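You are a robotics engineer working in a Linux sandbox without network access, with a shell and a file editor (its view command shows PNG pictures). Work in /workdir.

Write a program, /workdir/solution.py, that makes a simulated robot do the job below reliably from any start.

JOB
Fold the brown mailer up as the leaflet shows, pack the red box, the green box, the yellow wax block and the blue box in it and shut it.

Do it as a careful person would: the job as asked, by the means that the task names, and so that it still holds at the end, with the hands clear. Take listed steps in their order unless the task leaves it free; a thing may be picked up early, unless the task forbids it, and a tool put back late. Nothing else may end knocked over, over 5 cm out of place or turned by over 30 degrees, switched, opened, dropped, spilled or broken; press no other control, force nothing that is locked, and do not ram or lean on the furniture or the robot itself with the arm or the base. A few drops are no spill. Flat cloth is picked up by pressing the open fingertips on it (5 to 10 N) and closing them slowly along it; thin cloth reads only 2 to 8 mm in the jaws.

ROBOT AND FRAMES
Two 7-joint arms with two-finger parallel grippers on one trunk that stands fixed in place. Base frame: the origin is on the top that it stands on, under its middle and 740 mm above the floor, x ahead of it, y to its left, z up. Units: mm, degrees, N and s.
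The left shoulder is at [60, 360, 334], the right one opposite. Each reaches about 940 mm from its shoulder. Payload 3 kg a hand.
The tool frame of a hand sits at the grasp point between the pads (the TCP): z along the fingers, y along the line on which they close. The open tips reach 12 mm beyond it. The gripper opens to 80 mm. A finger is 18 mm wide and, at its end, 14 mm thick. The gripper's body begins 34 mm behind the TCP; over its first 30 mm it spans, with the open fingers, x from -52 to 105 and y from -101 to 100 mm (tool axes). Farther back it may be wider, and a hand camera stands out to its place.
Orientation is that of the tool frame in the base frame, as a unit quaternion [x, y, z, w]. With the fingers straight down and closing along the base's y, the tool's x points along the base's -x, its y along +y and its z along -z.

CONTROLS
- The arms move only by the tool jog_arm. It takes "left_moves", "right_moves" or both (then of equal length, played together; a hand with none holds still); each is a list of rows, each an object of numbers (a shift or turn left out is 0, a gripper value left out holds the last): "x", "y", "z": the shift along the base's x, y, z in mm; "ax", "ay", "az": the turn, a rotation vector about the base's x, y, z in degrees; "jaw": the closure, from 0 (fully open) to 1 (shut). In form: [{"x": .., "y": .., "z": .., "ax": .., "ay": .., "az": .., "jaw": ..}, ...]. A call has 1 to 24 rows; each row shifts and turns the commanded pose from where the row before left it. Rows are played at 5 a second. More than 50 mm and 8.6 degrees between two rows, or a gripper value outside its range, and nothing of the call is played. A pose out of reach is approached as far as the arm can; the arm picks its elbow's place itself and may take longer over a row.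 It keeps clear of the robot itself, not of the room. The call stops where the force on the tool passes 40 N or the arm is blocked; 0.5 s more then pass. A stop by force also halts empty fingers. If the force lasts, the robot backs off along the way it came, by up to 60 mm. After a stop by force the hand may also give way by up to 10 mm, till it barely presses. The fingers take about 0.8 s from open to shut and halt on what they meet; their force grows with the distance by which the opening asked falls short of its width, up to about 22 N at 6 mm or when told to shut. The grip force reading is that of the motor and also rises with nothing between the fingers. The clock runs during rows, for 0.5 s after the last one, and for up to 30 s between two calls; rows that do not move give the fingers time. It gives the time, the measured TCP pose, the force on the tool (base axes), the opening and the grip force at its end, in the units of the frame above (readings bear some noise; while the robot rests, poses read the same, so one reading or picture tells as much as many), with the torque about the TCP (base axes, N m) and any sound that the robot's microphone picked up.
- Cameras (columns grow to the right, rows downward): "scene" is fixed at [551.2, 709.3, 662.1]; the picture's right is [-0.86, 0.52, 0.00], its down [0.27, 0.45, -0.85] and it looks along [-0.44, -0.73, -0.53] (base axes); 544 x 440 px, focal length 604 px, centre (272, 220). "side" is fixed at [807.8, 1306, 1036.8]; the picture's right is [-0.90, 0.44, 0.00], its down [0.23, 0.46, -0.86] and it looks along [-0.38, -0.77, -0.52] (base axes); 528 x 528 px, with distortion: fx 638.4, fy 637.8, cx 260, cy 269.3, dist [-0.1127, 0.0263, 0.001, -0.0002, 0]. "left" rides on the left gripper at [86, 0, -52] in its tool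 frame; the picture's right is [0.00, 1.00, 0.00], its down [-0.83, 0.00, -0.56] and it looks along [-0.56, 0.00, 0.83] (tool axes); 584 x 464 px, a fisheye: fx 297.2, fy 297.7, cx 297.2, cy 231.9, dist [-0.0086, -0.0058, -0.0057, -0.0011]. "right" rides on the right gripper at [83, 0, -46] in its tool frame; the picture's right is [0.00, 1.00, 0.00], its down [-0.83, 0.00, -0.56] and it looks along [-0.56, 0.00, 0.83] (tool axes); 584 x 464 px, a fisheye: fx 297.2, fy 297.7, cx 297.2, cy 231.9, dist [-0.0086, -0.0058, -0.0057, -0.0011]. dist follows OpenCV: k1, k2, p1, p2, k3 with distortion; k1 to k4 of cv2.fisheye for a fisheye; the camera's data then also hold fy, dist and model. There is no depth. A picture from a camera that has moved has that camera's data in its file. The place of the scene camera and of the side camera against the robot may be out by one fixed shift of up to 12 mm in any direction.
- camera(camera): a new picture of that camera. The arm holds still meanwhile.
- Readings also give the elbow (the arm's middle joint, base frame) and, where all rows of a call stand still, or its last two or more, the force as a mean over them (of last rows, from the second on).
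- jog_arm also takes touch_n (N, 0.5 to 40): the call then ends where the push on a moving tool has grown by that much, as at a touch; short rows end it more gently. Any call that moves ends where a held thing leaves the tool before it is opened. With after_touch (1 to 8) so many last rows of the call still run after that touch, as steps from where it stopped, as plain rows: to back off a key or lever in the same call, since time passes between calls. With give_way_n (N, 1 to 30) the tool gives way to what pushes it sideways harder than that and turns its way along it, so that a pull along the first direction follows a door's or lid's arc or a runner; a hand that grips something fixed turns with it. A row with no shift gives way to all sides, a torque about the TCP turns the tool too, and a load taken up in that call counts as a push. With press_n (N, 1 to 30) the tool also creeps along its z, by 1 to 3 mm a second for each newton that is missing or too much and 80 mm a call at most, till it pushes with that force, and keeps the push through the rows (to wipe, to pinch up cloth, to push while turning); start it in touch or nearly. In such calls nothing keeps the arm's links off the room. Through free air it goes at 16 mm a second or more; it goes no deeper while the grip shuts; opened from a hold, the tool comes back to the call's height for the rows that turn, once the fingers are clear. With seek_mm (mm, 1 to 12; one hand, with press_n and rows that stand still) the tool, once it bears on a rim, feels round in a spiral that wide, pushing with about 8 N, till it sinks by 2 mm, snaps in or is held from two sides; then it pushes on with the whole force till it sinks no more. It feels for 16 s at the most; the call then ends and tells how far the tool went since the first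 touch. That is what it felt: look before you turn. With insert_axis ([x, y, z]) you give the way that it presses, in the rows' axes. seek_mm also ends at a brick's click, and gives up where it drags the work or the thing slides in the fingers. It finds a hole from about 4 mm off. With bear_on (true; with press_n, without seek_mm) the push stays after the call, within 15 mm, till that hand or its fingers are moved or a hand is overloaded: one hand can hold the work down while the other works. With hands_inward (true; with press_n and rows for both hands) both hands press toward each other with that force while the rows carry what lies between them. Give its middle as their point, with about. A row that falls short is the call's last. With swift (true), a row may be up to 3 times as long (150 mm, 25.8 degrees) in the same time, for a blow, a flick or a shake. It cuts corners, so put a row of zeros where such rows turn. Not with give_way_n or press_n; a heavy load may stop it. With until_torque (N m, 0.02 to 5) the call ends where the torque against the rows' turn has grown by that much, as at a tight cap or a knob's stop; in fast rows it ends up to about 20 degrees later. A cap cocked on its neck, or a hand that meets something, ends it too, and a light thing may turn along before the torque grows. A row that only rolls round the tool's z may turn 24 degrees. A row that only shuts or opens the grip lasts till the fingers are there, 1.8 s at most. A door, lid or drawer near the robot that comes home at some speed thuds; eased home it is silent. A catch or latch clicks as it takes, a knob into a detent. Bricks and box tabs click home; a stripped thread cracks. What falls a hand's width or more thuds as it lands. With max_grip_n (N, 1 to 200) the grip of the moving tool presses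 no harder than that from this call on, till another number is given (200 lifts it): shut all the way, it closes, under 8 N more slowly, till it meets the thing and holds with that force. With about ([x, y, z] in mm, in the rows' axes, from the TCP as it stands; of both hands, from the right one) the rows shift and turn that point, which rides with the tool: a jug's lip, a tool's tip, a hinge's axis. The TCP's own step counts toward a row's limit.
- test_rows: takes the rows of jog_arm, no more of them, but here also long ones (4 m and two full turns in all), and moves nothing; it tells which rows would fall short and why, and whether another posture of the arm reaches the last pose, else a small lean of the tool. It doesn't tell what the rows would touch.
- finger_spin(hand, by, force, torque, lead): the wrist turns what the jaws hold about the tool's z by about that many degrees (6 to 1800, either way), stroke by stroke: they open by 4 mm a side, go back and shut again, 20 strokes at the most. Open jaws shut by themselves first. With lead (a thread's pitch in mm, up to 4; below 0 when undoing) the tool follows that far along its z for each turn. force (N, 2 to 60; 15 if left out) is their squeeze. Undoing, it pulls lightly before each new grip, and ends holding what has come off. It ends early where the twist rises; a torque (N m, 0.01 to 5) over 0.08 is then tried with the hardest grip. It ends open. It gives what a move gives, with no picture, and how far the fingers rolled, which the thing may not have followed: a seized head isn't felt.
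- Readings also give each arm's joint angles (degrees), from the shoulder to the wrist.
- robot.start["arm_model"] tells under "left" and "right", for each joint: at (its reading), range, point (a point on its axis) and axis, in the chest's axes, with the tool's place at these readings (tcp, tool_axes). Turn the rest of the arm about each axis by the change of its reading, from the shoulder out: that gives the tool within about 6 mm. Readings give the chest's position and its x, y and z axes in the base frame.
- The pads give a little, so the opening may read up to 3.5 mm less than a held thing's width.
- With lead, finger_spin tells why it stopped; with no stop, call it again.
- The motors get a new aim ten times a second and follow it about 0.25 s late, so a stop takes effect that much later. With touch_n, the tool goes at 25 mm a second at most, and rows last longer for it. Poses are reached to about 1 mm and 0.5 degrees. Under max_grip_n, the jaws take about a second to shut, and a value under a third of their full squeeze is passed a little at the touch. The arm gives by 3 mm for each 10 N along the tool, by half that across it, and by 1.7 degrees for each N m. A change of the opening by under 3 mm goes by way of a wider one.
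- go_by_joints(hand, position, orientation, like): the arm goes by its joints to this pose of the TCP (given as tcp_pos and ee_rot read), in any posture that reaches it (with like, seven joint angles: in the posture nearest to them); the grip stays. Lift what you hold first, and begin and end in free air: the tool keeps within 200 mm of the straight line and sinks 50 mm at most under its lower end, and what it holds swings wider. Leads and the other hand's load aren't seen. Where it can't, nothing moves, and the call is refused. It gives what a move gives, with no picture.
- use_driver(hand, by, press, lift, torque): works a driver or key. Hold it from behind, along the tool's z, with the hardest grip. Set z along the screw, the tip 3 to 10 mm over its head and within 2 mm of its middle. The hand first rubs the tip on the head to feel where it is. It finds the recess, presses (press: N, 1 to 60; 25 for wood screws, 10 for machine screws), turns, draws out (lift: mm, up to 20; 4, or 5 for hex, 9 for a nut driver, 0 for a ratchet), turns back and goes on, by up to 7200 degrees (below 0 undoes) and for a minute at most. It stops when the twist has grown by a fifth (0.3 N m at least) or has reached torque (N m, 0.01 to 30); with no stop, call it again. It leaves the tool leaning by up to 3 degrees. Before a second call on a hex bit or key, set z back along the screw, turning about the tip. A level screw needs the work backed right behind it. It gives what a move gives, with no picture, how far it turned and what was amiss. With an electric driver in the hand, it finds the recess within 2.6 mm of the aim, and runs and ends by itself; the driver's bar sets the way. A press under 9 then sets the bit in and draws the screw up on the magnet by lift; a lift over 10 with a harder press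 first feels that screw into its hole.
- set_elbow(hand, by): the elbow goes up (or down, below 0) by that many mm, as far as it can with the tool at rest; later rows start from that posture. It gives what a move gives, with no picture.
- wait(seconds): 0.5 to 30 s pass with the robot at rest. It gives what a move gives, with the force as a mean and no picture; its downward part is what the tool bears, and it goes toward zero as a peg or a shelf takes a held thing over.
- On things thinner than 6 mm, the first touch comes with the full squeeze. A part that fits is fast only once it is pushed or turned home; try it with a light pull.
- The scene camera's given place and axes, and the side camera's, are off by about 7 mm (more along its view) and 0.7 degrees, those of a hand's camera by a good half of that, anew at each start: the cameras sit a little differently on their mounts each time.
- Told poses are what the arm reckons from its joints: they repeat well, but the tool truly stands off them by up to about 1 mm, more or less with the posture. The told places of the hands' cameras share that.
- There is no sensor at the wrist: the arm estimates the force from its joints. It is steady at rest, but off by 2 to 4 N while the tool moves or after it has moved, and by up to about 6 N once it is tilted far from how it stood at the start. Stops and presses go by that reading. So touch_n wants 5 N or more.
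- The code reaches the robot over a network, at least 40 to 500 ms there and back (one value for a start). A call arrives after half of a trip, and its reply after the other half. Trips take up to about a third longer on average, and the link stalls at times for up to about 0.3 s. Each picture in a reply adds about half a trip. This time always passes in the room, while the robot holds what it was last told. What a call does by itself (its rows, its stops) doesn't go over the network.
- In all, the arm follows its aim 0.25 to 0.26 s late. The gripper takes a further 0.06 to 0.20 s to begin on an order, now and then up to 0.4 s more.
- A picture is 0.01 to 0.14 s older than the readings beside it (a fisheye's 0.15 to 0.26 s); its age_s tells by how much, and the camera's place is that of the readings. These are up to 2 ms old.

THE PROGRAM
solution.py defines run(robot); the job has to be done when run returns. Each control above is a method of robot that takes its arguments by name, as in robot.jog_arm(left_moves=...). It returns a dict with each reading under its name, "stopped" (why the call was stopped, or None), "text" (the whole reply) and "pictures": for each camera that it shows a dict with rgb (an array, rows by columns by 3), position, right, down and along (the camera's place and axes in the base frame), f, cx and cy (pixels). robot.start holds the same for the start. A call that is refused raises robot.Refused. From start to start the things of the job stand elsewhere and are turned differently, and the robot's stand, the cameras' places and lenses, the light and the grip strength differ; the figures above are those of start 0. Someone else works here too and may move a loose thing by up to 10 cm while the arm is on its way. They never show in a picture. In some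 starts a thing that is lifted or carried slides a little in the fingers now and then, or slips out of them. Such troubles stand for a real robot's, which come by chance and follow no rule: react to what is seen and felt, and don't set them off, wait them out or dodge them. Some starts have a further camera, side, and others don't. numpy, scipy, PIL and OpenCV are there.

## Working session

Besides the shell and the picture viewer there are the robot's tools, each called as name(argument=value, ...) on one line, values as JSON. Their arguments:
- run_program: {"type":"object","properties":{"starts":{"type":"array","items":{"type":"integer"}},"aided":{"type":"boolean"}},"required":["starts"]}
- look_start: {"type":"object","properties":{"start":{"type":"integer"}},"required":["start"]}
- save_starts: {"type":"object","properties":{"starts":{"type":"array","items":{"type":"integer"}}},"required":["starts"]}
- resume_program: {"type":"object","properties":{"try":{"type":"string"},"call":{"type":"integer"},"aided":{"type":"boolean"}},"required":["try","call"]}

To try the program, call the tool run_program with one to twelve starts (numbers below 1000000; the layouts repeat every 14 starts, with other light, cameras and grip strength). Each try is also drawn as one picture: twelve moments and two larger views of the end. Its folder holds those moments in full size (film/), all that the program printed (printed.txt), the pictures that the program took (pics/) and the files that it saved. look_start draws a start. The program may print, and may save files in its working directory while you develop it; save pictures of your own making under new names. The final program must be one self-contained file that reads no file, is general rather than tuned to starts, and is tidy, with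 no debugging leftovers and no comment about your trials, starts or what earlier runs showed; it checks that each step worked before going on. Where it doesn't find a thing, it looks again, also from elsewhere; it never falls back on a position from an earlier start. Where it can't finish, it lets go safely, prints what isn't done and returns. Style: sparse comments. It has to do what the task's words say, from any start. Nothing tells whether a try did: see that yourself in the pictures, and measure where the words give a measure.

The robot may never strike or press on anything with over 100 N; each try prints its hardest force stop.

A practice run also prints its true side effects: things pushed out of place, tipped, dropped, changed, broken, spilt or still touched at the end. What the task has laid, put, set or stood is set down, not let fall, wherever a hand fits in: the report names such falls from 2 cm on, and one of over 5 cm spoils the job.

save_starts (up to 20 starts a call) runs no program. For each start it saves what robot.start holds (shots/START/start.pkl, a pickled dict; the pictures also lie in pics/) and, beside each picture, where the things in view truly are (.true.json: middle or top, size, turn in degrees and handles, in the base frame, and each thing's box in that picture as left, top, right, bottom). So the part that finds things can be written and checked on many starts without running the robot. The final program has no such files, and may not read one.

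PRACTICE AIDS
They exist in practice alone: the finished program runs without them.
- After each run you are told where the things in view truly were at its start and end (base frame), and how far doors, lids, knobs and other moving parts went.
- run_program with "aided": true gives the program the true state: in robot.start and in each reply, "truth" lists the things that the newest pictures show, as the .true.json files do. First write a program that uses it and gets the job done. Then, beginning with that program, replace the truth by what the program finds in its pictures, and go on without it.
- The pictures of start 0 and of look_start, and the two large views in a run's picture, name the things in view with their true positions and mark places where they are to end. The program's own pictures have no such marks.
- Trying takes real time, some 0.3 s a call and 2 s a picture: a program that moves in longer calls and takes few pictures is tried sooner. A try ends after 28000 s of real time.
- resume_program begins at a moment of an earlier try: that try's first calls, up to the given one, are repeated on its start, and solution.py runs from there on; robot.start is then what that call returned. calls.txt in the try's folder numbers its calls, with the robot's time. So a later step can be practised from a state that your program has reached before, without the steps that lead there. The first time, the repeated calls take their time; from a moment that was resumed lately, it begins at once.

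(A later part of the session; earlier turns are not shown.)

```bash
cd /workdir; cat core.py
```

```text
import itertools
from functools import cached_property, partial, reduce

import cv2
import numpy as np
from scipy.sparse.csgraph import dijkstra
from scipy.spatial import cKDTree
from scipy.spatial.transform import Rotation as Rot

# Everything is reckoned in a frame in which the mailer lies on the -y side: the
# arm on that side is NEAR, the other one FAR. The arms are mirror images.
NEAR, FAR = 0, 1
FLIP = np.array([1.0, -1.0, 1.0])
UP = np.array([0.0, 0.0, 1.0])
TIP = 12.0


class Failed(Exception):
    pass


def vec(*a):
    return np.array(a, float)


def unit(a):
    return a / (np.linalg.norm(a, axis=-1, keepdims=True) + 1e-12)


def sin(a):
    return np.sin(np.radians(a))


def cos(a):
    return np.cos(np.radians(a))


def wrap(a, period=360.0):
    return (a + period / 2) % period - period / 2


def turn(axis, angle):
    i, j = [(1, 2), (2, 0), (0, 1)][axis]
    R = np.zeros(np.shape(angle) + (3, 3))
    R[..., axis, axis] = 1
    R[..., i, i] = R[..., j, j] = cos(angle)
    R[..., j, i] = sin(angle)
    R[..., i, j] = -R[..., j, i]
    return R


def hand(heading, lean=0.0, toward=0.0):
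    """Fingers down, camera toward `heading`, wrist leaning toward `toward`."""
    tilt = turn(2, toward) @ turn(1, lean) @ turn(2, -toward)
    return tilt @ turn(2, heading) @ np.diag([1.0, -1.0, -1.0])


def rotvec(R):
    return Rot.from_matrix(R).as_rotvec(degrees=True)


def mirrored(p, R):
    return p * FLIP, R * np.outer(FLIP, FLIP)


def blend(start, goal, f):
    (p, R, g), (p1, R1, g1) = start, goal
    return p + f * (p1 - p), Rot.from_rotvec(f * rotvec(R1 @ R.T), degrees=True).as_matrix() @ R, g + f * (g1 - g)


def between(start, path, step, angle):
    """Cuts a path of (position, rotation, opening) into short steps."""
    out = []
    for goal in path:
        (p, R, g), (p1, R1, g1) = start, goal
        n = max(1, int(np.ceil(max(np.linalg.norm(p1 - p) / step, np.linalg.norm(rotvec(R1 @ R.T)) / angle,
                                   abs(g1 - g) / 20) - 1e-6)))
        out += [blend(start, goal, (k + 1) / n) for k in range(n)]
        start = goal
    return out


# ---------------------------------------------------------------- arm model

SHOULDER = vec(60, -360, 334)
OFFSETS = np.array([[0, 0, 0], [0, 0, 0], [0, 0, 316], [82.5, 0, 0], [-82.5, 0, 384], [0, 0, 0],
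                    [-88, 0, 207]])
LOW = vec(-164, -99, -164, 6, -164, -33, -209)
HIGH = vec(164, 99, 164, 174, 164, 179, 119)
CAPSULES = [
    (0, (0, 0, -200), (0, 0, -100), 72), (0, (0, -75, 0), (0, 75, 0), 64),
    (0, (0, 0, -130), (0, -70, 0), 60), (1, (0, 70, 0), (0, 0, 130), 57),
    (1, (0, 0, 130), (0, 0, 230), 57), (2, (0, 0, -80), (82, 55, 0), 55),
    (3, (0, -60, 0), (0, 60, 0), 52), (3, (0, -55, 0), (-82, 0, 80), 55),
    (3, (-82, 0, 80), (-82, 0, 170), 57), (4, (0, 30, -200), (0, 85, -120), 35),
    (4, (0, 85, -120), (0, 85, -20), 35), (4, (0, 0, 0), (0, 80, 0), 50),
    (5, (0, 0, 0), (-88, 0, 0), 47), (5, (-88, 0, -40), (-88, 0, 60), 46),
    (6, (0, 0, -132), (0, -85, -132), 24), (6, (0, -80, -56), (0, 80, -56), 23),
    (6, (0, -72, -76), (0, 72, -76), 29), (6, (-34, 0, -60), (-34, 0, -74), 22),
    (6, (30, 0, -92), (80, 0, -70), 8), (6, (90, 0, -58), (90, 0, -58), 20)]
TRUNK = [((0, 0, 0), (0, 0, 45), 52), ((-85, 0, 110), (36, 0, 110), 32),
         ((0, 0, 110), (-160, 0, 1020), 19), ((-150, 0, 1050), (-150, 0, 1050), 90)]
TRUNK += [((60, y, z), (60, y, z), r) for y in (-360, 360) for z, r in ((20, 102), (70, 102), (120, 113))]


class Bench:
    """What bounds the work: the leaflet's foot (middle and facing), the side and end of the goods' board, the bench's edge."""
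    leaflet, board, edge = (900.0, 0.0, 0.0), (70.0, 0.0, 320.0), None

    @classmethod
    def room(cls, c):
        x, y, z = np.moveaxis(c, -1, 0)
        walls = np.minimum.reduce([0.58 * z + 0.81 * (x + 230), 800 - np.abs(y), np.maximum(700 - z, 330 - np.abs(x - 100))])
        if cls.edge is None:
            return np.minimum.reduce([walls, 620 - x, np.maximum(z - 310, 200 - x)])
        depth, along, _ = np.moveaxis((c - vec(*cls.leaflet[:2], 0)) @ turn(2, cls.leaflet[2]), -1, 0)
        leaflet = np.maximum.reduce([0.58 * z - 0.81 * depth - np.clip(z / 4 - 30, 0, 14), np.abs(along) - 215, z - 270])
        beside = np.maximum(cls.board[0] + cls.board[1] * x - y, x - cls.board[2])
        goods = np.minimum(np.maximum(beside, z - 12), np.maximum(beside + 20, z - 32))
        return np.minimum.reduce([walls, leaflet + 10 * (z < 5), goods, max(690, cls.leaflet[0] + 240) - x])


def beads(a, b, r):
    n = int(np.ceil(np.linalg.norm(np.subtract(b, a)) / (0.8 * r))) + 1
    return [(*c, r) for c in np.linspace(a, b, n)]


BALLS = np.array([(link, *b) for link, *c in CAPSULES for b in beads(*c)])
BALL_LINK, BALL_R = BALLS[:, 0].astype(int), BALLS[:, 4]
TRUNK_BALLS = np.array([b for c in TRUNK for b in beads(*c)])


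def links(q):
    """Origins and axes of the near arm's links; the last is the tool frame."""
    p, R = SHOULDER + np.zeros((len(q), 3)), np.eye(3)
    ps, Rs = [], []
    for i in range(7):
        p = p + R @ OFFSETS[i]
        R = R @ turn(1 if i % 2 else 2, q[:, i])
        ps.append(p)
        Rs.append(R)
    return np.stack(ps, 1), np.stack(Rs, 1)


def tool_pose(arm, q):
    ps, Rs = links(q[None])
    return mirrored(ps[0, 6], Rs[0, 6]) if arm == FAR else (ps[0, 6], Rs[0, 6])


def jacobian(ps, Rs):
    axes = np.stack([Rs[:, i, :, 1 if i % 2 else 2] for i in range(7)], 1)
    return np.concatenate([np.cross(axes, ps[:, 6:] - ps) / 300, axes], 2)


def solve(arm, p, R, q, rounds):
    """Least-motion inverse kinematics from each of the postures q."""
    if arm == FAR:
        p, R = mirrored(p, R)
    for k in range(rounds + 1):
        ps, Rs = links(q)
        e = np.c_[(p - ps[:, 6]) / 300, np.radians(rotvec(R @ Rs[:, 6].transpose(0, 2, 1)))]
        done = np.abs(e).max(1) < 1e-3
        if k == rounds or done.all():
            return q, done
        Jt = jacobian(ps, Rs)
        gram = Jt.transpose(0, 2, 1) @ Jt + 1e-3 * np.eye(6)
        dq = np.degrees(Jt @ np.linalg.solve(gram, e[..., None]))[..., 0]
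        q = np.clip(q + dq / np.maximum(1, np.abs(dq).max(1, keepdims=True) / 25), LOW, HIGH)


def body(arm, q, gap):
    """Balls that cover the arm, the four on the fingers last."""
    ps, Rs = links(q)
    fingers = [(0, s * (gap / 2 + y), z) for s in (-1, 1) for y, z in ((6, 2), (15, -22))]
    link = np.r_[BALL_LINK, [6] * 4]
    c = ps[:, link] + (Rs[:, link] @ np.r_[BALLS[:, 1:4], fingers][..., None])[..., 0]
    return c * FLIP if arm == FAR else c, np.r_[BALL_R, [11] * 4], link


def obstacle(arm, q, gap):
    """The arm with the margin that the robot keeps round it."""
    c, r, link = body(arm, q[None], gap)
    return c[0], r + vec(22, 12, 6, 6, 4, 2, 0)[link]


def gap_between(c, r, c2, r2):
    d2 = (c ** 2).sum(-1)[..., None] + (c2 ** 2).sum(-1)[..., None, :] - 2 * c @ np.swapaxes(c2, -1, -2)
    return (np.sqrt(np.maximum(d2, 0)) - r[:, None] - r2).min((-1, -2))


def clearance(arm, q, gap, others=None, things=None):
    """Least distance from the robot, the bounds of the work space and the things."""
    c, r, link = body(arm, q, gap)
    outer, inner = link >= 5, link <= 1
    d = np.minimum(gap_between(c[:, link >= 2], r[link >= 2], TRUNK_BALLS[:, :3], TRUNK_BALLS[:, 3]),
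                   gap_between(c[:, link >= 4], r[link >= 4], c[:, inner], r[inner]))
    if others is not None:
        d = np.minimum(d, gap_between(c, r + 8 * (link < 6), *others))
    z = c[..., 2]
    d = np.minimum(d, (Bench.room(c) - r).min(1) + 5)
    d = np.minimum(d, (z - r)[:, (link >= 2) & (link < 6)].min(1) - 15)
    if things is not None:
        near = things.query(c[:, link >= 3], distance_upper_bound=120)[0] - r[link >= 3]
        d = np.minimum.reduce([d, near.min(1), (z - r)[:, outer].min(1) - 25])
    return d


def swivel(q):
    """How far the elbow is swung out of the upright plane."""
    return np.degrees(np.arcsin(np.abs(links(q)[1][:, 3, 2, 1])))


def solutions(arm, p, R):
    """Postures that reach a pose, with the elbow swung more or less to either side."""
    def distinct(q, ok):
        q = q[ok & (np.abs(q[:, 2]) < 75) & (swivel(q) < 45) & (links(q)[0][:, 3, 2] > 480)]
        keep = []
        for one in q[np.argsort(swivel(q))]:
            if not keep or np.abs(one - keep).max(1).min() > 12:
                keep.append(one)
        return np.reshape(keep, (-1, 7))

    x, y, _ = p * (FLIP if arm == FAR else 1) - SHOULDER
    seeds = vec(*[(np.degrees(np.arctan2(y, x)) - swing, 15 + abs(swing) / 4, swing, 135, twist, 40, roll)
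                  for swing in (-60, 0, 60) for twist in (-50, 0, 50) for roll in (-150, -45, 60)])
    q = distinct(*solve(arm, p, R, seeds, 25))
    for _ in range(2 if len(q) else 0):
        idle = np.linalg.svd(jacobian(*links(q)))[0][:, :, -1]
        q = distinct(*solve(arm, p, R, np.clip(np.concatenate([q + by * idle for by in (0, -44, -22, 22, 44)]), LOW, HIGH), 4))
    return q


def postures(arm, path, others=None, things=None, hint=None):
    """Ways for the arm to follow the path, the best first: (room, joint angles)."""
    q = solutions(arm, *path[0][:2])
    room, trail = np.full(len(q), 30.0), q[:, None]
    for p, R, g in path[:1] + between(path[0], path[1:], 40, 15):
        if len(q):
            q1, ok = solve(arm, p, R, q, 6)
            ok &= np.abs(q1 - q).max(1) < 40
            slack = (np.minimum(q1 - LOW, HIGH - q1) * vec(2, 2, 2, 6, 2, 2, 2)).min(1)
            room = np.minimum.reduce([room, slack, clearance(arm, q1, g, others)])
            if things is not None:
                c, r, link = body(arm, q1, g)
                upper = (link >= 3) & (link <= 5)
                near = things.query(c[:, upper], distance_upper_bound=100)[0] - r[upper]
                room = np.minimum(room, near.min(1))
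            q, room, trail = q1[ok], room[ok], np.concatenate([trail, q1[:, None]], 1)[ok]
    if not len(q):
        return []
    merit = room + np.minimum(room, 12) - 0.15 * (swivel(trail[:, 0]) + swivel(q)) - 0.01 * np.abs(np.diff(trail, axis=1)).sum((1, 2))
    if hint is not None:
        merit -= 0.02 * np.abs(trail[:, 0] - hint).max(1)
    return [(room[i], trail[i]) for i in np.argsort(-merit)]


def route(arm, q0, q1, gap, others, things):
    """A short chain of postures that leads from q0 to q1 on straight lines in joint space."""
    ends = clearance(arm, np.array([q0, q1]), gap, others, things)

    def free(a, b, margin):
        q = np.linspace(a, b, int(np.abs(b - a).max() / 2.5) + 2)
        need = np.minimum(margin, np.minimum(ends[0] - 3 + 0.6 * np.abs(q - q0).max(1),
                                             ends[1] - 3 + 0.6 * np.abs(q - q1).max(1)))
        p = links(q)[0][:, 6]
        if (np.linalg.norm(p - np.linspace(p[0], p[-1], len(p)), axis=1).max() > 170
                or p[:, 2].min() < min(p[0, 2], p[-1, 2]) - 40):
            return False
        return all((clearance(arm, q[k::4], gap, others, things) >= need[k::4]).all()
                   for k in range(min(4, len(q))))

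    if free(q0, q1, 24):
        return [q1]
    vias, rng = [], np.random.default_rng(1)
    for q, by in itertools.product(np.linspace(q0, q1, 5), itertools.product((0, 100), (0,), (0, 60, 130, 200))):
        p, R = tool_pose(arm, q)
        vias.append(solve(arm, p + by, R, q[None], 8)[0][0])
    spread = rng.normal(0, 1, (400, 7)) * rng.uniform(5, 50, (400, 1)) - vec(0, 8, 0, 8, 0, 0, 0)
    vias = np.clip(np.r_[vias, q0 + rng.uniform(-0.1, 1.1, (400, 1)) * (q1 - q0) + spread], LOW + 4, HIGH - 4)
    vias = vias[(np.abs(vias[:, 1]) < 50) & (swivel(vias) < 45)]
    room = clearance(arm, vias, gap, others, things)
    for margin in (24, 12, 6):
        nodes = np.r_[[q1, q0], vias[room > margin + 12][:90]]
        balls = body(arm, nodes, gap)[0][:, ::6]
        cost = np.linalg.norm(balls[:, None] - balls, axis=-1).max(-1) + 80
        for _ in range(250):
            total, onward = dijkstra(cost, indices=0, return_predecessors=True)
            if np.isinf(total[1]):
                break
            way = [1]
            while way[-1] and free(nodes[way[-1]], nodes[onward[way[-1]]], margin):
                way.append(onward[way[-1]])
            if way[-1] == 0:
                return list(nodes[way[1:]])
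            cost[way[-1], onward[way[-1]]] = cost[onward[way[-1]], way[-1]] = 0
    return None


# ---------------------------------------------------------------- the robot

class Arms:
    def __init__(self, robot):
        self.robot, self.reading = robot, robot.start
        self.names, self.flip = ("right", "left"), np.ones(3)
        self.aim = [(*self.pose(a), self.gap(a)) for a in (NEAR, FAR)]
        self.things, self.pressing, self.heard = None, {}, ""

    def mirror(self):
        self.names, self.flip = self.names[::-1], self.flip * FLIP
        self.aim = [(*mirrored(p, R), g) for p, R, g in self.aim[::-1]]

    def read(self, arm, what):
        return np.array(self.reading[f"{self.names[arm]}_{what}"], float)

    def convert(self, p, R):
        return p * self.flip, R * np.outer(self.flip, self.flip)

    def pose(self, arm):
        return self.convert(self.read(arm, "tcp_pos"), Rot.from_quat(self.read(arm, "ee_rot")).as_matrix())

    def joints(self, arm):
        return self.read(arm, "joint angles")

    def gap(self, arm):
        return float(self.read(arm, "finger_gap"))

    def force(self, arm):
        return self.read(arm, "ft_force") * self.flip

    def balls(self, arm):
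        c, r, _ = body(arm, self.joints(arm)[None], self.gap(arm))
        return c[0], r

    def other(self, arm):
        return obstacle(1 - arm, self.joints(1 - arm), self.gap(1 - arm))

    def halted(self):
        self.aim = [(*self.pose(arm), self.aim[arm][2]) for arm in (NEAR, FAR)]

    def wait(self, seconds):
        self.reading = self.robot.wait(seconds=seconds)

    def rows(self, arm, steps):
        rows = []
        for p, R, g in steps:
            shift, swing = self.convert(p - self.aim[arm][0], R @ self.aim[arm][1].T)
            values = [*shift, *rotvec(swing), np.clip(1 - g / 80, 0, 1)]
            rows.append(dict(zip(("x", "y", "z", "ax", "ay", "az", "jaw"), map(float, values))))
            self.aim[arm] = p, R, g
        return rows

    def jog(self, steps, **options):
        moves = {self.names[arm] + "_moves": self.rows(arm, steps[arm]) for arm in steps}
        self.reading = self.robot.jog_arm(**moves, **options)
        self.heard += self.reading["text"]
        why = self.reading["stopped"]
        if why:
            self.halted()
        elif "out of reach" in self.reading["text"]:
            for arm in steps:
                if np.linalg.norm(self.pose(arm)[0] - self.aim[arm][0]) > 25:
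                    why = "fell short"
                self.aim[arm] = (*self.pose(arm), self.aim[arm][2])
        return why

    def together(self, paths, speed=40.0, spin=30.0):
        """Both hands follow their paths, point by point in step."""
        steps, last = [], list(self.aim)
        for goals in zip(*paths):
            n = max(len(between(a, [b], speed / 5, spin / 5)) for a, b in zip(last, goals))
            steps += [[blend(a, b, (k + 1) / n) for a, b in zip(last, goals)] for k in range(n)]
            last = goals
        for k in range(0, len(steps), 24):
            why = self.jog(dict(enumerate(zip(*steps[k:k + 24]))))
            if why:
                raise Failed(f"the arms {why}")

    def move(self, arm, path, speed=100.0, spin=40.0, jolts=1, undo=True, **options):
        """Follows the path, going on after so many jolts and else back again; False if a touch ended it."""
        path, done = [self.aim[arm]] + between(self.aim[arm], path, speed / 5, spin / 5), 1
        while done < len(path):
            rows = path[done:done + 24]
            why = self.jog({arm: rows}, **options)
            if not why:
                done += len(rows)
                continue
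            if "as was asked" in why:
                return False
            here, axes, _ = self.aim[arm]
            done += np.argmin([np.linalg.norm(p - here) + np.linalg.norm(rotvec(R @ axes.T)) for p, R, _ in rows])
            if not ("force" in why or "left the tool" in why) or jolts == 0:
                if undo:
                    self.move(arm, path[done - 1::-1], 200, undo=False)
                raise Failed(f"the {self.names[arm]} arm {why}")
            if 1 - arm in self.pressing:
                self.press(1 - arm, self.pressing[1 - arm])
            path[done:done + 1] = between(self.aim[arm], [path[done]], speed / 5, spin / 5)
            jolts -= 1
        return True

    def press(self, arm, force):
        for _ in range(3):
            why = self.jog({arm: [self.aim[arm]] * 7}, press_n=force, bear_on=True, insert_axis=[0, 0, -1])
            self.aim[arm] = (*self.pose(arm), self.aim[arm][2])
            if not why:
                self.pressing[arm] = force
                return
        raise Failed(f"the {self.names[arm]} arm {why}")

    def shift(self, arm, by, gap=None, **options):
        p, R, g = self.aim[arm]
        return self.move(arm, [(p + by, R, g if gap is None else gap)], **options)

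    def swing(self, arm, q):
        """Goes to the posture by the joints; a last stretch that they refuse is jogged."""
        line = np.linspace(self.joints(arm), q, 17)
        poses = [(*tool_pose(arm, via), self.aim[arm][2]) for via in line]
        for k in (16, 14, 12, 8, 0):
            position, axes = self.convert(*poses[k][:2])
            try:
                self.reading = self.robot.go_by_joints(
                    hand=self.names[arm], position=position.tolist(),
                    orientation=Rot.from_matrix(axes).as_quat().tolist(), like=line[k].tolist())
            except self.robot.Refused:
                continue
            self.aim[arm] = poses[k]
            if self.reading["stopped"]:
                self.halted()
                raise Failed(f"the {self.names[arm]} arm {self.reading['stopped']}")
            break
        self.move(arm, poses[k + 1:], speed=200)

    def go(self, arm, q):
        way = route(arm, self.joints(arm), q, self.gap(arm), self.other(arm), self.things)
        for via in way or []:
            self.swing(arm, via)
        return way is not None

    def touches(self, arm, q, gap):
        c, r, link = body(arm, q[None], gap)
        return self.things is not None and (self.things.query(c[0, link >= 3])[0] - r[link >= 3]).min() < -3

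    def approach(self, arm, *paths, sweeping=False):
        """Brings the hand to the start of the first path that leaves the arm room, and returns its index."""
        options = []
        for k, path in enumerate(paths):
            ways = postures(arm, path, self.other(arm), None if sweeping else self.things, self.joints(arm))
            ways = [(room, trail) for room, trail in ways if room > -5 and not self.touches(arm, trail[0], path[0][2])]
            options += [(room - 3 * rank - k / 2, trail[0], k) for rank, (room, trail) in enumerate(ways[:3])]
            if ways and ways[0][0] > 15:
                break
        for _, q, k in sorted(options, key=lambda option: -option[0])[:4]:
            if np.abs(q - self.joints(arm)).max() < 0.5 or self.go(arm, q):
                if abs(self.aim[arm][2] - paths[k][0][2]) > 1:
                    self.move(arm, paths[k][:1])
                return k
        raise Failed(f"the {self.names[arm]} arm finds no free way")

    def picture(self, arm):
        picture = self.robot.camera(camera=self.names[arm])["pictures"][self.names[arm]]
        return {**picture, **{k: np.array(picture[k]) * self.flip for k in ("position", "right", "down", "along")}}
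```

```bash
cd /workdir; cat model.py sight.py
```

```text
from core import *


# ---------------------------------------------------------------- the mailer

# The blank in its own frame: u across, v toward the lid, z up; sides are +1 and -1.
# Each panel has its parent, a point on its crease, the way it points and its outline.
CARD = 3.0
HALF_U, HALF_V = 102.5, 63.5
GOODS = {"red box": (105, 36, 20), "green box": (66, 34, 20), "yellow wax block": (60, 35, 18), "blue box": (52, 30, 18)}
BOARD = (300, 150, 12)
FEET = np.array([b for c in TRUNK[:3] for b in beads(*c)]
                + [(60, -360, z, r) for z, r in ((10, 95), (50, 90), (90, 80), (130, 72), (170, 70), (230, 75))])


def symmetric(half):
    return half + [(-u, v) for u, v in half[::-1]]


PANELS = {
    "floor": (None, (0, 0), (0, 1), symmetric([(102.5, -63.5), (102.5, 63.5)])),
    "front": ("floor", (0, -63.5), (0, -1), symmetric([(99.5, -126), (99.5, -63.5)])),
    "back": ("floor", (0, 63.5), (0, 1), symmetric([(99.5, 63.5), (99.5, 126.5)])),
    "lid": ("back", (0, 126.5), (0, 1), symmetric([(92, 126.5), (92, 250)])),
    "tuck": ("lid", (0, 250), (0, 1), symmetric([(87, 250), (87, 287), (81, 301), (67, 307)]))}
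for s in (1, -1):
    for name, parent, u0, outline in [
            ("front ear", "front", 99.5, [(99.5, -124), (134, -122), (159.5, -109), (159.5, -67), (99.5, -67)]),
            ("back ear", "back", 99.5, [(99.5, 67), (159.5, 67), (159.5, 109), (134, 122), (99.5, 124)]),
            ("outer", "floor", 102.5, [(102.5, -64.5), (166, -64.5), (166, 64.5), (102.5, 64.5)]),
            ("rim", ("outer", s), 166, [(166, -61), (173, -61), (173, 61), (166, 61)]),
            ("inner", ("rim", s), 173, [(173, -61), (234.5, -58), (234.5, 58), (173, 61)]),
            ("wing", "lid", 92, [(92, 128), (104, 131), (118, 139), (129, 152), (140, 172), (146, 190),
                                 (146, 224), (92, 242)])]:
        PANELS[name, s] = (parent, (s * u0, 0), (s, 0), [(s * u, v) for u, v in outline[::s]])


class Mailer:
    def __init__(self, x, y, yaw, angles=()):
        self.place = vec(x, y, yaw)
        self.angles = {**dict.fromkeys(PANELS, 0.0), **dict(angles)}

    def at(self, *p):
        return vec(*self.place[:2], 0) + turn(2, self.place[2]) @ vec(*p)

    def local(self, p):
        return (p - vec(*self.place[:2], 0)) @ turn(2, self.place[2])

    def path(self, path):
        return [(self.at(*p), turn(2, self.place[2]) @ R, g) for p, R, g in path]

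    def frames(self):
        """For each panel, the turn and shift that take the flat blank's points to it."""
        out = {None: (turn(2, self.place[2]), vec(*self.place[:2], CARD / 2))}
        for name, (parent, crease, (du, dv), _) in PANELS.items():
            R, t = out[parent]
            fold = turn(0, dv * self.angles[name]) if dv else turn(1, -du * self.angles[name])
            c = vec(*crease, 0)
            out[name] = R @ fold, t + R @ (c - fold @ c)
        return out

    def point(self, panel, u, v):
        R, t = self.frames()[panel]
        return t + R @ vec(u, v, 0)

    def cloud(self, names=PANELS):
        frames = self.frames()
        return np.concatenate([GRIDS[n] @ frames[n][0].T + frames[n][1] for n in names])

    def put(self, place):
        return Mailer(*place, self.angles)

    def bent(self, angles):
        return Mailer(*self.place, {**self.angles, **angles})

    def slope(self):
        return self.angles["back"] + self.angles["lid"]

    def chord(self):
        """The slope of the line from the back wall's foot to the end of the tuck flap."""
        _, v, z = self.local(self.point("tuck", 0, 307))
        return np.degrees(np.arctan2(z - CARD / 2, v - HALF_V))

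    def room(self):
        """How far the card is from what it may not touch; flat card slides under the robot's feet."""
        points = self.cloud()
        standing = points[points[:, 2] > 6]
        room = min(Bench.room(points).min(), Bench.edge - 25 - points[:, 0].mean())
        if len(standing):
            room = min(room, gap_between(standing, np.full(len(standing), 5), FEET[:, :3], FEET[:, 3]))
        return room

    def way(self, goal, handle):
        """Places that lead to the goal, smoothly shifted to where the card and the hand on it have room."""
        steps = int(max(abs(goal[2] - self.place[2]) / 10, np.linalg.norm(goal[:2] - self.place[:2]) / 35)) + 1
        line, shifts = np.linspace(self.place, goal, steps + 1), np.mgrid[-72:73:12, -48:49:12, 0:1].reshape(3, -1).T
        jumps = ((shifts[:, None] - shifts) ** 2).sum(-1) / 40
        still = len(shifts) // 2
        totals = [1e9 * (np.arange(len(shifts)) != still)]
        for place in line[1:-1]:
            wanting = [(16 - box.room(), (185 - box.at(*handle)[0]) / 3) for box in map(self.put, place + shifts)]
            totals.append((totals[-1] + jumps).min(1) + (np.maximum(wanting, 0) ** 2).sum(1) + jumps[still] / 20)
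        chosen = [still]
        for total in totals[:0:-1]:
            chosen.append((total + jumps[chosen[-1]]).argmin())
        return list(line[1:] + shifts[chosen[::-1]])


def grid(outline, step=8.0):
    ring = np.array(outline, np.float32)
    us, vs = (np.linspace(a, b, int((b - a) / step) + 2) for a, b in zip(ring.min(0), ring.max(0)))
    return np.array([(u, v, 0) for u in us for v in vs
                     if cv2.pointPolygonTest(ring, (float(u), float(v)), True) > -1])


GRIDS = {name: grid(panel[3]) for name, panel in PANELS.items()}
from model import *


# ---------------------------------------------------------------- seeing

WAYS = 12


class View:
    """A hand camera's picture, with its edges by direction and the parts of it that the robot hides."""

    def __init__(self, picture, mount, balls):
        self.picture, self.mount, self.rgb = picture, mount, picture["rgb"]
        self.size = vec(*self.rgb.shape[1::-1])
        self.focal, self.centre = vec(picture["f"], picture.get("fy", picture["f"])), vec(picture["cx"], picture["cy"])
        self.angles = np.linspace(0, 1.25, 200)
        if picture.get("model") == "fisheye":
            self.radii = self.angles * np.polyval([*picture["dist"][::-1], 1], self.angles ** 2)
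        else:
            self.radii = np.tan(self.angles)
        self.mounted()
        self.find_edges()
        columns, rows = np.meshgrid(*(np.arange(2, n + 2, 4) for n in self.size))
        c, r = balls[0] - self.eye, balls[1] + 5
        c, r = (a[np.linalg.norm(c, axis=1) > r + 25] for a in (c, r))
        rays = self.rays(np.stack([columns, rows], -1))
        along = rays.astype(np.float32) @ c.T.astype(np.float32)
        hit = along > np.sqrt((c ** 2).sum(1) - r ** 2)
        self.depth = np.where(hit, along - r / 2, 1e4).min(-1) * (rays @ self.axes[:, 2] > cos(58))
        self.depth[[0, -1]] = self.depth[:, [0, -1]] = 0

    def mounted(self):
        """Applies the mount's error: a shift and a turn in the camera's own axes."""
        axes = np.array([self.picture[k] for k in ("right", "down", "along")]).T
        self.eye = self.picture["position"] + axes @ self.mount[:3]
        self.axes = axes @ Rot.from_rotvec(self.mount[3:], degrees=True).as_matrix()

    def find_edges(self):
        shade = np.log(cv2.GaussianBlur(self.rgb.astype(np.float32), (0, 0), 0.7) + 25)
        gx, gy = (cv2.Sobel(shade, -1, *d, scale=1 / 8) for d in ((1, 0), (0, 1)))
        slopes = []
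        for a in np.arange(WAYS) * 180 / WAYS:
            x, y = np.meshgrid(np.arange(-5, 6), np.arange(-5, 6))
            line = np.exp(-((x * cos(a) + y * sin(a)) / 0.6) ** 2 - ((y * cos(a) - x * sin(a)) / 3.5) ** 2)
            slope = cv2.filter2D(gx * float(cos(a)) + gy * float(sin(a)), -1, line / line.sum())
            slopes.append(np.sqrt((slope ** 2).mean(-1)))
        self.slopes = np.array(slopes)
        self.sure = self.slopes ** 2 / (self.slopes ** 2 + 0.022 ** 2) * (self.slopes / (self.slopes.max(0) + 1e-6)) ** 3
        self.blurred = {}

    def evidence(self, blur):
        if blur not in self.blurred:
            self.blurred[blur] = np.array([cv2.GaussianBlur(s, (0, 0), blur) - cv2.GaussianBlur(s, (0, 0), 2 * blur + 4)
                                           for s in self.sure]) * (0.8 + blur / 2)
        return self.blurred[blur]

    def project(self, points):
        p = (points - self.eye) @ self.axes
        r = np.hypot(p[..., 0], p[..., 1]) + 1e-9
        scale = np.interp(np.arctan2(r, p[..., 2]), self.angles, self.radii, right=9) / r
        return self.centre + self.focal * p[..., :2] * scale[..., None]

    def rays(self, pixels):
        p = (pixels - self.centre) / self.focal
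        angle = np.interp(np.linalg.norm(p, axis=-1), self.radii, self.angles)[..., None]
        return np.concatenate([unit(p) * np.sin(angle), np.cos(angle)], -1) @ self.axes.T

    def cells(self, pixels):
        column, row = np.moveaxis(np.clip(pixels + 0.5, 0, self.size - 1).astype(int), -1, 0)
        return row, column

    def shows(self, points):
        row, column = self.cells(self.project(points))
        return np.linalg.norm(points - self.eye, axis=-1) < self.depth[row // 4, column // 4]

    def lines(self, points, tangents):
        """Pixels, normals, direction classes and weights of short pieces of edge."""
        pixels = self.project(points)
        along = self.project(points + tangents) - pixels
        normals = unit(along[..., ::-1] * (1, -1))
        way = np.round(np.arctan2(normals[..., 1], normals[..., 0]) * WAYS / np.pi).astype(int) % WAYS
        return pixels, normals, way, np.minimum(np.linalg.norm(along, axis=-1), 1) * self.shows(points)

    def match(self, points, tangents, blur):
        """For each piece of edge, how well the picture bears it out, and its weight."""
        pixels, _, way, weight = self.lines(points, tangents)
        return self.evidence(blur)[(way, *self.cells(pixels))], weight

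    def snap(self, points, tangents, span):
        """The nearest strong edge across each piece: its pixel, normal and weight."""
        pixels, normals, way, weight = self.lines(points, tangents)
        offsets = np.arange(-2 * span - 1, 2 * span + 1.1, 0.5)
        x, y = np.moveaxis(pixels[:, None] + offsets[:, None] * normals[:, None], -1, 0)
        y = np.clip(y, 2, self.size[1] - 3) + way[:, None] * self.size[1]
        slope = cv2.remap(np.concatenate(self.slopes), x.astype(np.float32), y.astype(np.float32), cv2.INTER_CUBIC)
        left, middle, right = slope[:, :-2], slope[:, 1:-1], slope[:, 2:]
        merit = ((middle > left) & (middle >= right)) * middle ** 2 / (middle ** 2 + 0.025 ** 2)
        merit = merit * np.exp(-0.5 * (offsets[1:-1] / span) ** 2)
        best = np.arange(len(points)), merit.argmax(1)
        offset = offsets[1:-1][best[1]] + 0.25 * (right - left)[best] / np.maximum((2 * middle - left - right)[best], 1e-4)
        return pixels + np.clip(offset, offsets[0], offsets[-1])[:, None] * normals, normals, weight * merit[best]

    @cached_property
    def colours(self):
        """Masks by colour, judged against the bench's wood."""
        r, g, b = np.moveaxis(np.log(cv2.GaussianBlur(self.rgb.astype(np.float32), (0, 0), 1) + 6), -1, 0)
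        bench = np.mgrid[-60:300:8, -420:280:8, 0:1].reshape(3, -1).T
        wood = self.cells(self.project(bench[self.shows(bench)]))
        red, yellow, bright = (c - (np.median(c[wood]) if len(wood[0]) > 50 else np.median(c)) for c in (r - g, g - b, g))
        return {"red": (red > 0.22) & (yellow < 0.1), "green": (red < -0.3) & (yellow > -0.36),
                "blue": (yellow < -0.65) & (red > -0.9), "yellow": (yellow > 0.27) & (np.abs(red) < 0.2),
                "white": (yellow < -0.17) & (np.abs(red + 0.12) < 0.15) & (bright > 0.2)}

    def coloured(self, colour, points):
        return self.colours[colour][self.cells(self.project(points))] & self.shows(points)


def blank_edges():
    """Short pieces of the blank's cuts, creases and slots: panel, point, tangent, and the cut face's normal."""
    rings, pieces = [np.array(panel[3], np.float32) for panel in PANELS.values()], []
    for k, (name, ring) in enumerate(zip(PANELS, rings)):
        for a, b in zip(ring, np.roll(ring, -1, 0)):
            n, t = max(1, round(np.linalg.norm(b - a) / 9)), unit(b - a)
            out = vec(t[1], -t[0])
            for p in a + np.outer((np.arange(n) + 0.5) / n, b - a):
                if name == "front" and abs(p[0]) < 12 and out[1] < 0:
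                    continue
                if not any(cv2.pointPolygonTest(other, tuple(p + 0.7 * out), False) > 0 for other in rings):
                    pieces += [(k, *p, w, *t, 0, *out, 0) for w in (CARD / 2, -CARD / 2)]
                    continue
                pieces.append((k, *p, -CARD / 2, *t, 0, 0, 0, 0))
                if name[0] != "rim":
                    pieces.append((k, *(p - 2 * out), CARD / 2, *t, 0, 0, 0, 0))
    pieces += [(0, s * u, e * v, CARD / 2, 0, 1, 0, 0, 0, 0)
               for s in (1, -1) for e in (1, -1) for u in (94.5, 99) for v in (24, 30, 37, 43)]
    pieces = np.array(pieces)
    return pieces[:, 0].astype(int), pieces[:, 1:4], pieces[:, 4:7], pieces[:, 7:]


EDGE_PANEL, EDGE_POINT, EDGE_TANGENT, EDGE_CUT = blank_edges()
PANEL_MAP = np.full((460, 500), -1, np.int32)
for k, panel in enumerate(PANELS.values()):
    cv2.fillPoly(PANEL_MAP, [np.round(np.add(panel[3], (250, 140))).astype(np.int32)], k)


def edges(box, eye=None):
    """The mailer's pieces of edge as points and tangents, and which of them it doesn't hide from the eye."""
    R, t = map(np.array, zip(*box.frames().values()))
    points, tangents = (np.einsum("nij,nj->ni", R[EDGE_PANEL], a) for a in (EDGE_POINT, EDGE_TANGENT))
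    points += t[EDGE_PANEL]
    if eye is None:
        return points, tangents, None
    eyes, ends = (eye - t)[:, None] @ R, (points - t[:, None]) @ R
    sight = unit(eyes[EDGE_PANEL, 0] - EDGE_POINT)
    facing = (sight[:, 2] * EDGE_POINT[:, 2] > 0) | ((sight * EDGE_CUT).sum(1) > 0.3)
    f = eyes[..., 2] / (eyes[..., 2] - ends[..., 2] + 1e-9)
    u, v = np.moveaxis(np.clip((eyes + f[..., None] * (ends - eyes))[..., :2] + (250.5, 140.5), 0, (499, 459)).astype(int), -1, 0)
    panels = np.arange(len(R))[:, None]
    hidden = ((PANEL_MAP[v, u] == panels) & (panels != EDGE_PANEL) & (f > 0) & (f < 1)).any(0)
    return points, tangents, facing & ~hidden


def score(box, views, blur):
    total = 0.0
    for view in views:
        points, tangents, seen = edges(box, view.eye)
        match, weight = view.match(points[seen], tangents[seen], blur)
        total += (match - 0.1) @ weight
    return total


def support(box, views, panels=PANELS):
    """How much of these panels' edges should show, and the share of that which does."""
    found, due = 0.0, 1e-6
    for view in views:
        points, tangents, seen = edges(box, view.eye)
        seen &= np.array([name in panels for name in PANELS])[EDGE_PANEL]
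        match, weight = view.match(points[seen], tangents[seen], 1)
        found, due = found + (match > 0.1) @ weight, due + weight.sum()
    return due, found / due


def refine(box, views, spans=(4, 3, 2, 1.5, 1, 1), loose=4.0, mounts=()):
    """Draws the mailer's place and bends, and the given camera mounts, onto the pictures' edges."""
    names = list(PANELS)[1:]
    start = np.r_[box.place, [box.angles[name] for name in names], np.zeros(6 * len(mounts))]
    spread = np.r_[20, 20, 8, [loose] * len(names), [2.5, 2.5, 6, 0.35, 0.35, 0.35] * len(mounts)]
    x = np.concatenate([start[:3 + len(names)], *mounts])

    def built(x):
        for mount, values in zip(mounts, x[3 + len(names):].reshape(-1, 6)):
            mount[:] = values
        for view in views if mounts else ():
            view.mounted()
        return Mailer(*x[:3], zip(names, x[3:]))

    def misses(x):
        points = edges(built(x))[0]
        return np.concatenate([((view.project(points[seen]) - pixels) * normals).sum(1) * np.sqrt(weight) / 2
                               for view, seen, pixels, normals, weight in marks] + [(x - start) / spread])

    for span in spans:
        marks = []
        for view in views:
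            points, tangents, seen = edges(built(x), view.eye)
            seen &= view.shows(points)
            if seen.any():
                marks.append((view, seen, *view.snap(points[seen], tangents[seen], span)))
        miss = misses(x)
        J = np.array([misses(x + step) - miss for step in 0.01 * np.eye(len(x))]).T / 0.01
        x = x - np.linalg.solve(J.T @ J, J.T @ miss)
    return built(x)


def search(box, views, reach, swing):
    """The likeliest places of the mailer within so many mm and degrees of this one."""
    shifts = np.array([(x, y, 0) for x in np.arange(-reach, reach + 1, 7.0) for y in np.arange(-reach, reach + 1, 7.0)])
    found = []
    for a in np.arange(-swing, swing + 1, 3.0):
        total = 0
        for view in views:
            points, tangents, seen = edges(box.put(box.place + (0, 0, a)), view.eye)
            seen = np.flatnonzero(seen & EDGE_CUT.any(1))[::3]
            match, weight = view.match(points[seen] + shifts[:, None], tangents[seen], 3)
            total = total + (match * weight).sum(1)
        found.append((total.max(), box.place + shifts[total.argmax()] + (0, 0, a)))
    return [box.put(place) for _, place in sorted(found, key=lambda option: -option[0])[:4]]


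def scan(box, views, ranges):
    """The best of all combinations of these bends."""
    return max((box.bent(dict(zip(ranges, values))) for values in itertools.product(*ranges.values())),
               key=lambda option: score(option, views, 2))


def recognise(guess, views, doubts=(), reach=35, swing=12):
    """The mailer as the pictures show it, or None if they don't bear any likely state out."""
    box = max((refine(option, views) for option in search(guess, views, reach, swing)), key=lambda option: score(option, views, 1))
    due, share = support(box, views)
    return box if due > 40 and share > 0.5 else None


class Block:
    """A box that lies level."""

    def __init__(self, size, middle, yaw):
        self.size, self.middle, self.yaw = vec(*size), vec(*middle), yaw

    def outline(self, eye):
        """Points and tangents of the edges that face the eye, points on its top, and points just beside it."""
        R, half, axes = turn(2, self.yaw), self.size / 2, np.eye(3)
        eye, pieces, beside = (eye - self.middle) @ R, [], []
        for i, j, k in ((0, 1, 2), (1, 0, 2), (2, 0, 1)):
            for a, b in itertools.product((1, -1), repeat=2):
                line = np.outer(np.arange(4 - half[i], half[i] - 2, 6), axes[i]) + half * (a * axes[j] + b * axes[k])
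                facing = int(a * eye[j] > half[j]) + int(b * eye[k] > half[k])
                pieces += [(*p, *axes[i]) for p in line if facing]
                beside += [p + 7 * a * axes[j] for p in line if facing == 1 and k == 2]
        top = [half * (x, y, 1) for x in np.linspace(-0.9, 0.9, 9) for y in (-0.85, -0.3, 0.3, 0.85)]
        points, top, beside = (self.middle + np.array(a)[:, :3] @ R.T for a in (pieces, top, beside))
        return points, np.array(pieces)[:, 3:] @ R.T, top, beside

    def fit(self, view, colour, shifts=np.zeros((1, 3)), blur=1):
        """How well the picture's edges and colours bear it out at each of the shifts."""
        points, tangents, top, beside = self.outline(view.eye)
        match, weight = view.match(points + shifts[:, None], tangents, blur)
        merit = (match * weight).sum(1) / (weight.sum(1) + 0.15 * len(points))
        if colour:
            merit += (view.coloured(colour, top + shifts[:, None]).mean(1)
                      - 2 * view.coloured(colour, beside + shifts[:, None]).mean(1)) / 2
        return merit

    def refined(self, view):
        x = start = np.r_[self.middle, self.yaw]
        for span in (3, 2, 1.5, 1, 1):
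            points, tangents = Block(self.size, x[:3], x[3]).outline(view.eye)[:2]
            pixels, normals, weight = view.snap(points, tangents, span)
            moves = [0, *np.eye(3), np.radians(np.cross(UP, points - x[:3]))]
            miss, *J = (((view.project(points + move) - pixels) * normals).sum(1) * np.sqrt(weight) / 2 for move in moves)
            prior = 1 / vec(20, 20, 2, 10)
            J, miss = np.r_[(J - miss).T, np.diag(prior)], np.r_[miss, prior * (x - start)]
            x = x - np.linalg.solve(J.T @ J, J.T @ miss)
        return Block(self.size, x[:3], x[3])


def best_block(view, guesses, reach, colour=None):
    """The block that fits best within reach of the guesses, turned any way, and how well it fits."""
    shifts, found = np.mgrid[-reach:reach:4.0, -reach:reach:4.0, 0:1].reshape(3, -1).T, []
    for (size, middle), yaw in itertools.product(guesses, range(0, 180, 6)):
        merit = Block(size, middle, yaw).fit(view, colour, shifts, 2)
        found.append((merit.max(), Block(size, middle + shifts[merit.argmax()], yaw)))
    blocks = [block.refined(view) for _, block in sorted(found, key=lambda option: -option[0])[:6]]
    return max(((block.fit(view, colour)[0], block) for block in blocks), key=lambda option: option[0])


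def find_good(view, name):
    """The thing of that name, lying flat or on its long side on the board or the bench, if it shows."""
    colour, (length, width, height), found = name.split()[0], GOODS[name], [(0.4, None)]
    mask = view.colours[colour] & (cv2.resize(view.depth, view.rgb.shape[1::-1], interpolation=cv2.INTER_NEAREST) > 1e3)
    mask = cv2.morphologyEx(mask.astype(np.uint8), cv2.MORPH_CLOSE, np.ones((5, 5)))
    for contour in cv2.findContours(cv2.morphologyEx(mask, cv2.MORPH_OPEN, np.ones((3, 3))), cv2.RETR_EXTERNAL, cv2.CHAIN_APPROX_SIMPLE)[0]:
        rays = view.rays(cv2.convexHull(contour)[:, 0].astype(float))
        if rays[:, 2].max() > -0.35:
            continue
        ring = view.eye + rays * (20 - view.eye[2]) / rays[:, 2:]
        (x, y), sides, _ = cv2.minAreaRect(ring[:, :2].astype(np.float32))
        if 0.3 < np.prod(sides) / (length * width) < 3 and abs(y) < 340:
            guesses = [(size, vec(x, y, z + size[2] / 2)) for size in ((length, width, height), (length, height, width))
                       for z in (0, BOARD[2])]
            found.append(best_block(view, guesses, 20, colour))
    return max(found, key=lambda option: option[0])


def survey_leaflet(views):
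    """Finds the foot of the leaflet, if that stands ahead."""
    points = np.moveaxis(np.mgrid[250:520:2, -450:300:2, 0:1][..., 0], 0, -1)
    white = np.any([view.coloured("white", points) for view in views], 0).astype(np.uint8)
    Bench.edge = 700.0
    for contour in cv2.findContours(cv2.morphologyEx(white, cv2.MORPH_CLOSE, np.ones((5, 5))), cv2.RETR_EXTERNAL, cv2.CHAIN_APPROX_SIMPLE)[0]:
        ring = points[tuple(cv2.approxPolyDP(cv2.convexHull(contour), 3, True)[:, 0, ::-1].T)]
        for a, b in zip(ring, np.roll(ring, -1, 0)):
            x, y, _ = (a + b) / 2
            if abs(b[1] - a[1]) > 330 and np.cross(b - a, ring.mean(0) - a)[2] * (b[1] - a[1]) < 0:
                Bench.leaflet = x, y, np.degrees(np.arctan((a[0] - b[0]) / (b[1] - a[1])))
                return True
    return False


def survey_edge(views):
    """Finds the bench's edge ahead, in pictures taken from over the bench."""
    points = np.moveaxis(np.mgrid[260:380:1.0, -450:60:6, 0:1][..., 0], 0, -1)
    merit = sum(np.multiply(*view.match(points, vec(0, 1, 0), 1)).sum(1) for view in views)
    if merit.max() < 60:
        raise Failed("neither the leaflet nor the bench's edge is seen ahead")
    Bench.edge = points[merit.argmax(), 0, 0]


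def survey_board(view, goods):
    """Finds the edge of the board under the goods."""
    middles = [block.middle for block in goods.values() if block]
    if middles:
        merit, board = best_block(view, [(BOARD, vec(*np.median(middles, 0)[:2], BOARD[2] / 2))], 60)
        if merit > 0.2 and abs(wrap(board.yaw, 180)) < 30:
            yaw = wrap(board.yaw, 180)
            (x, y, _), slope = board.middle + turn(2, yaw) @ (board.size * FLIP / 2), np.tan(np.radians(yaw))
            Bench.board = y - slope * x, slope, x + 8
```

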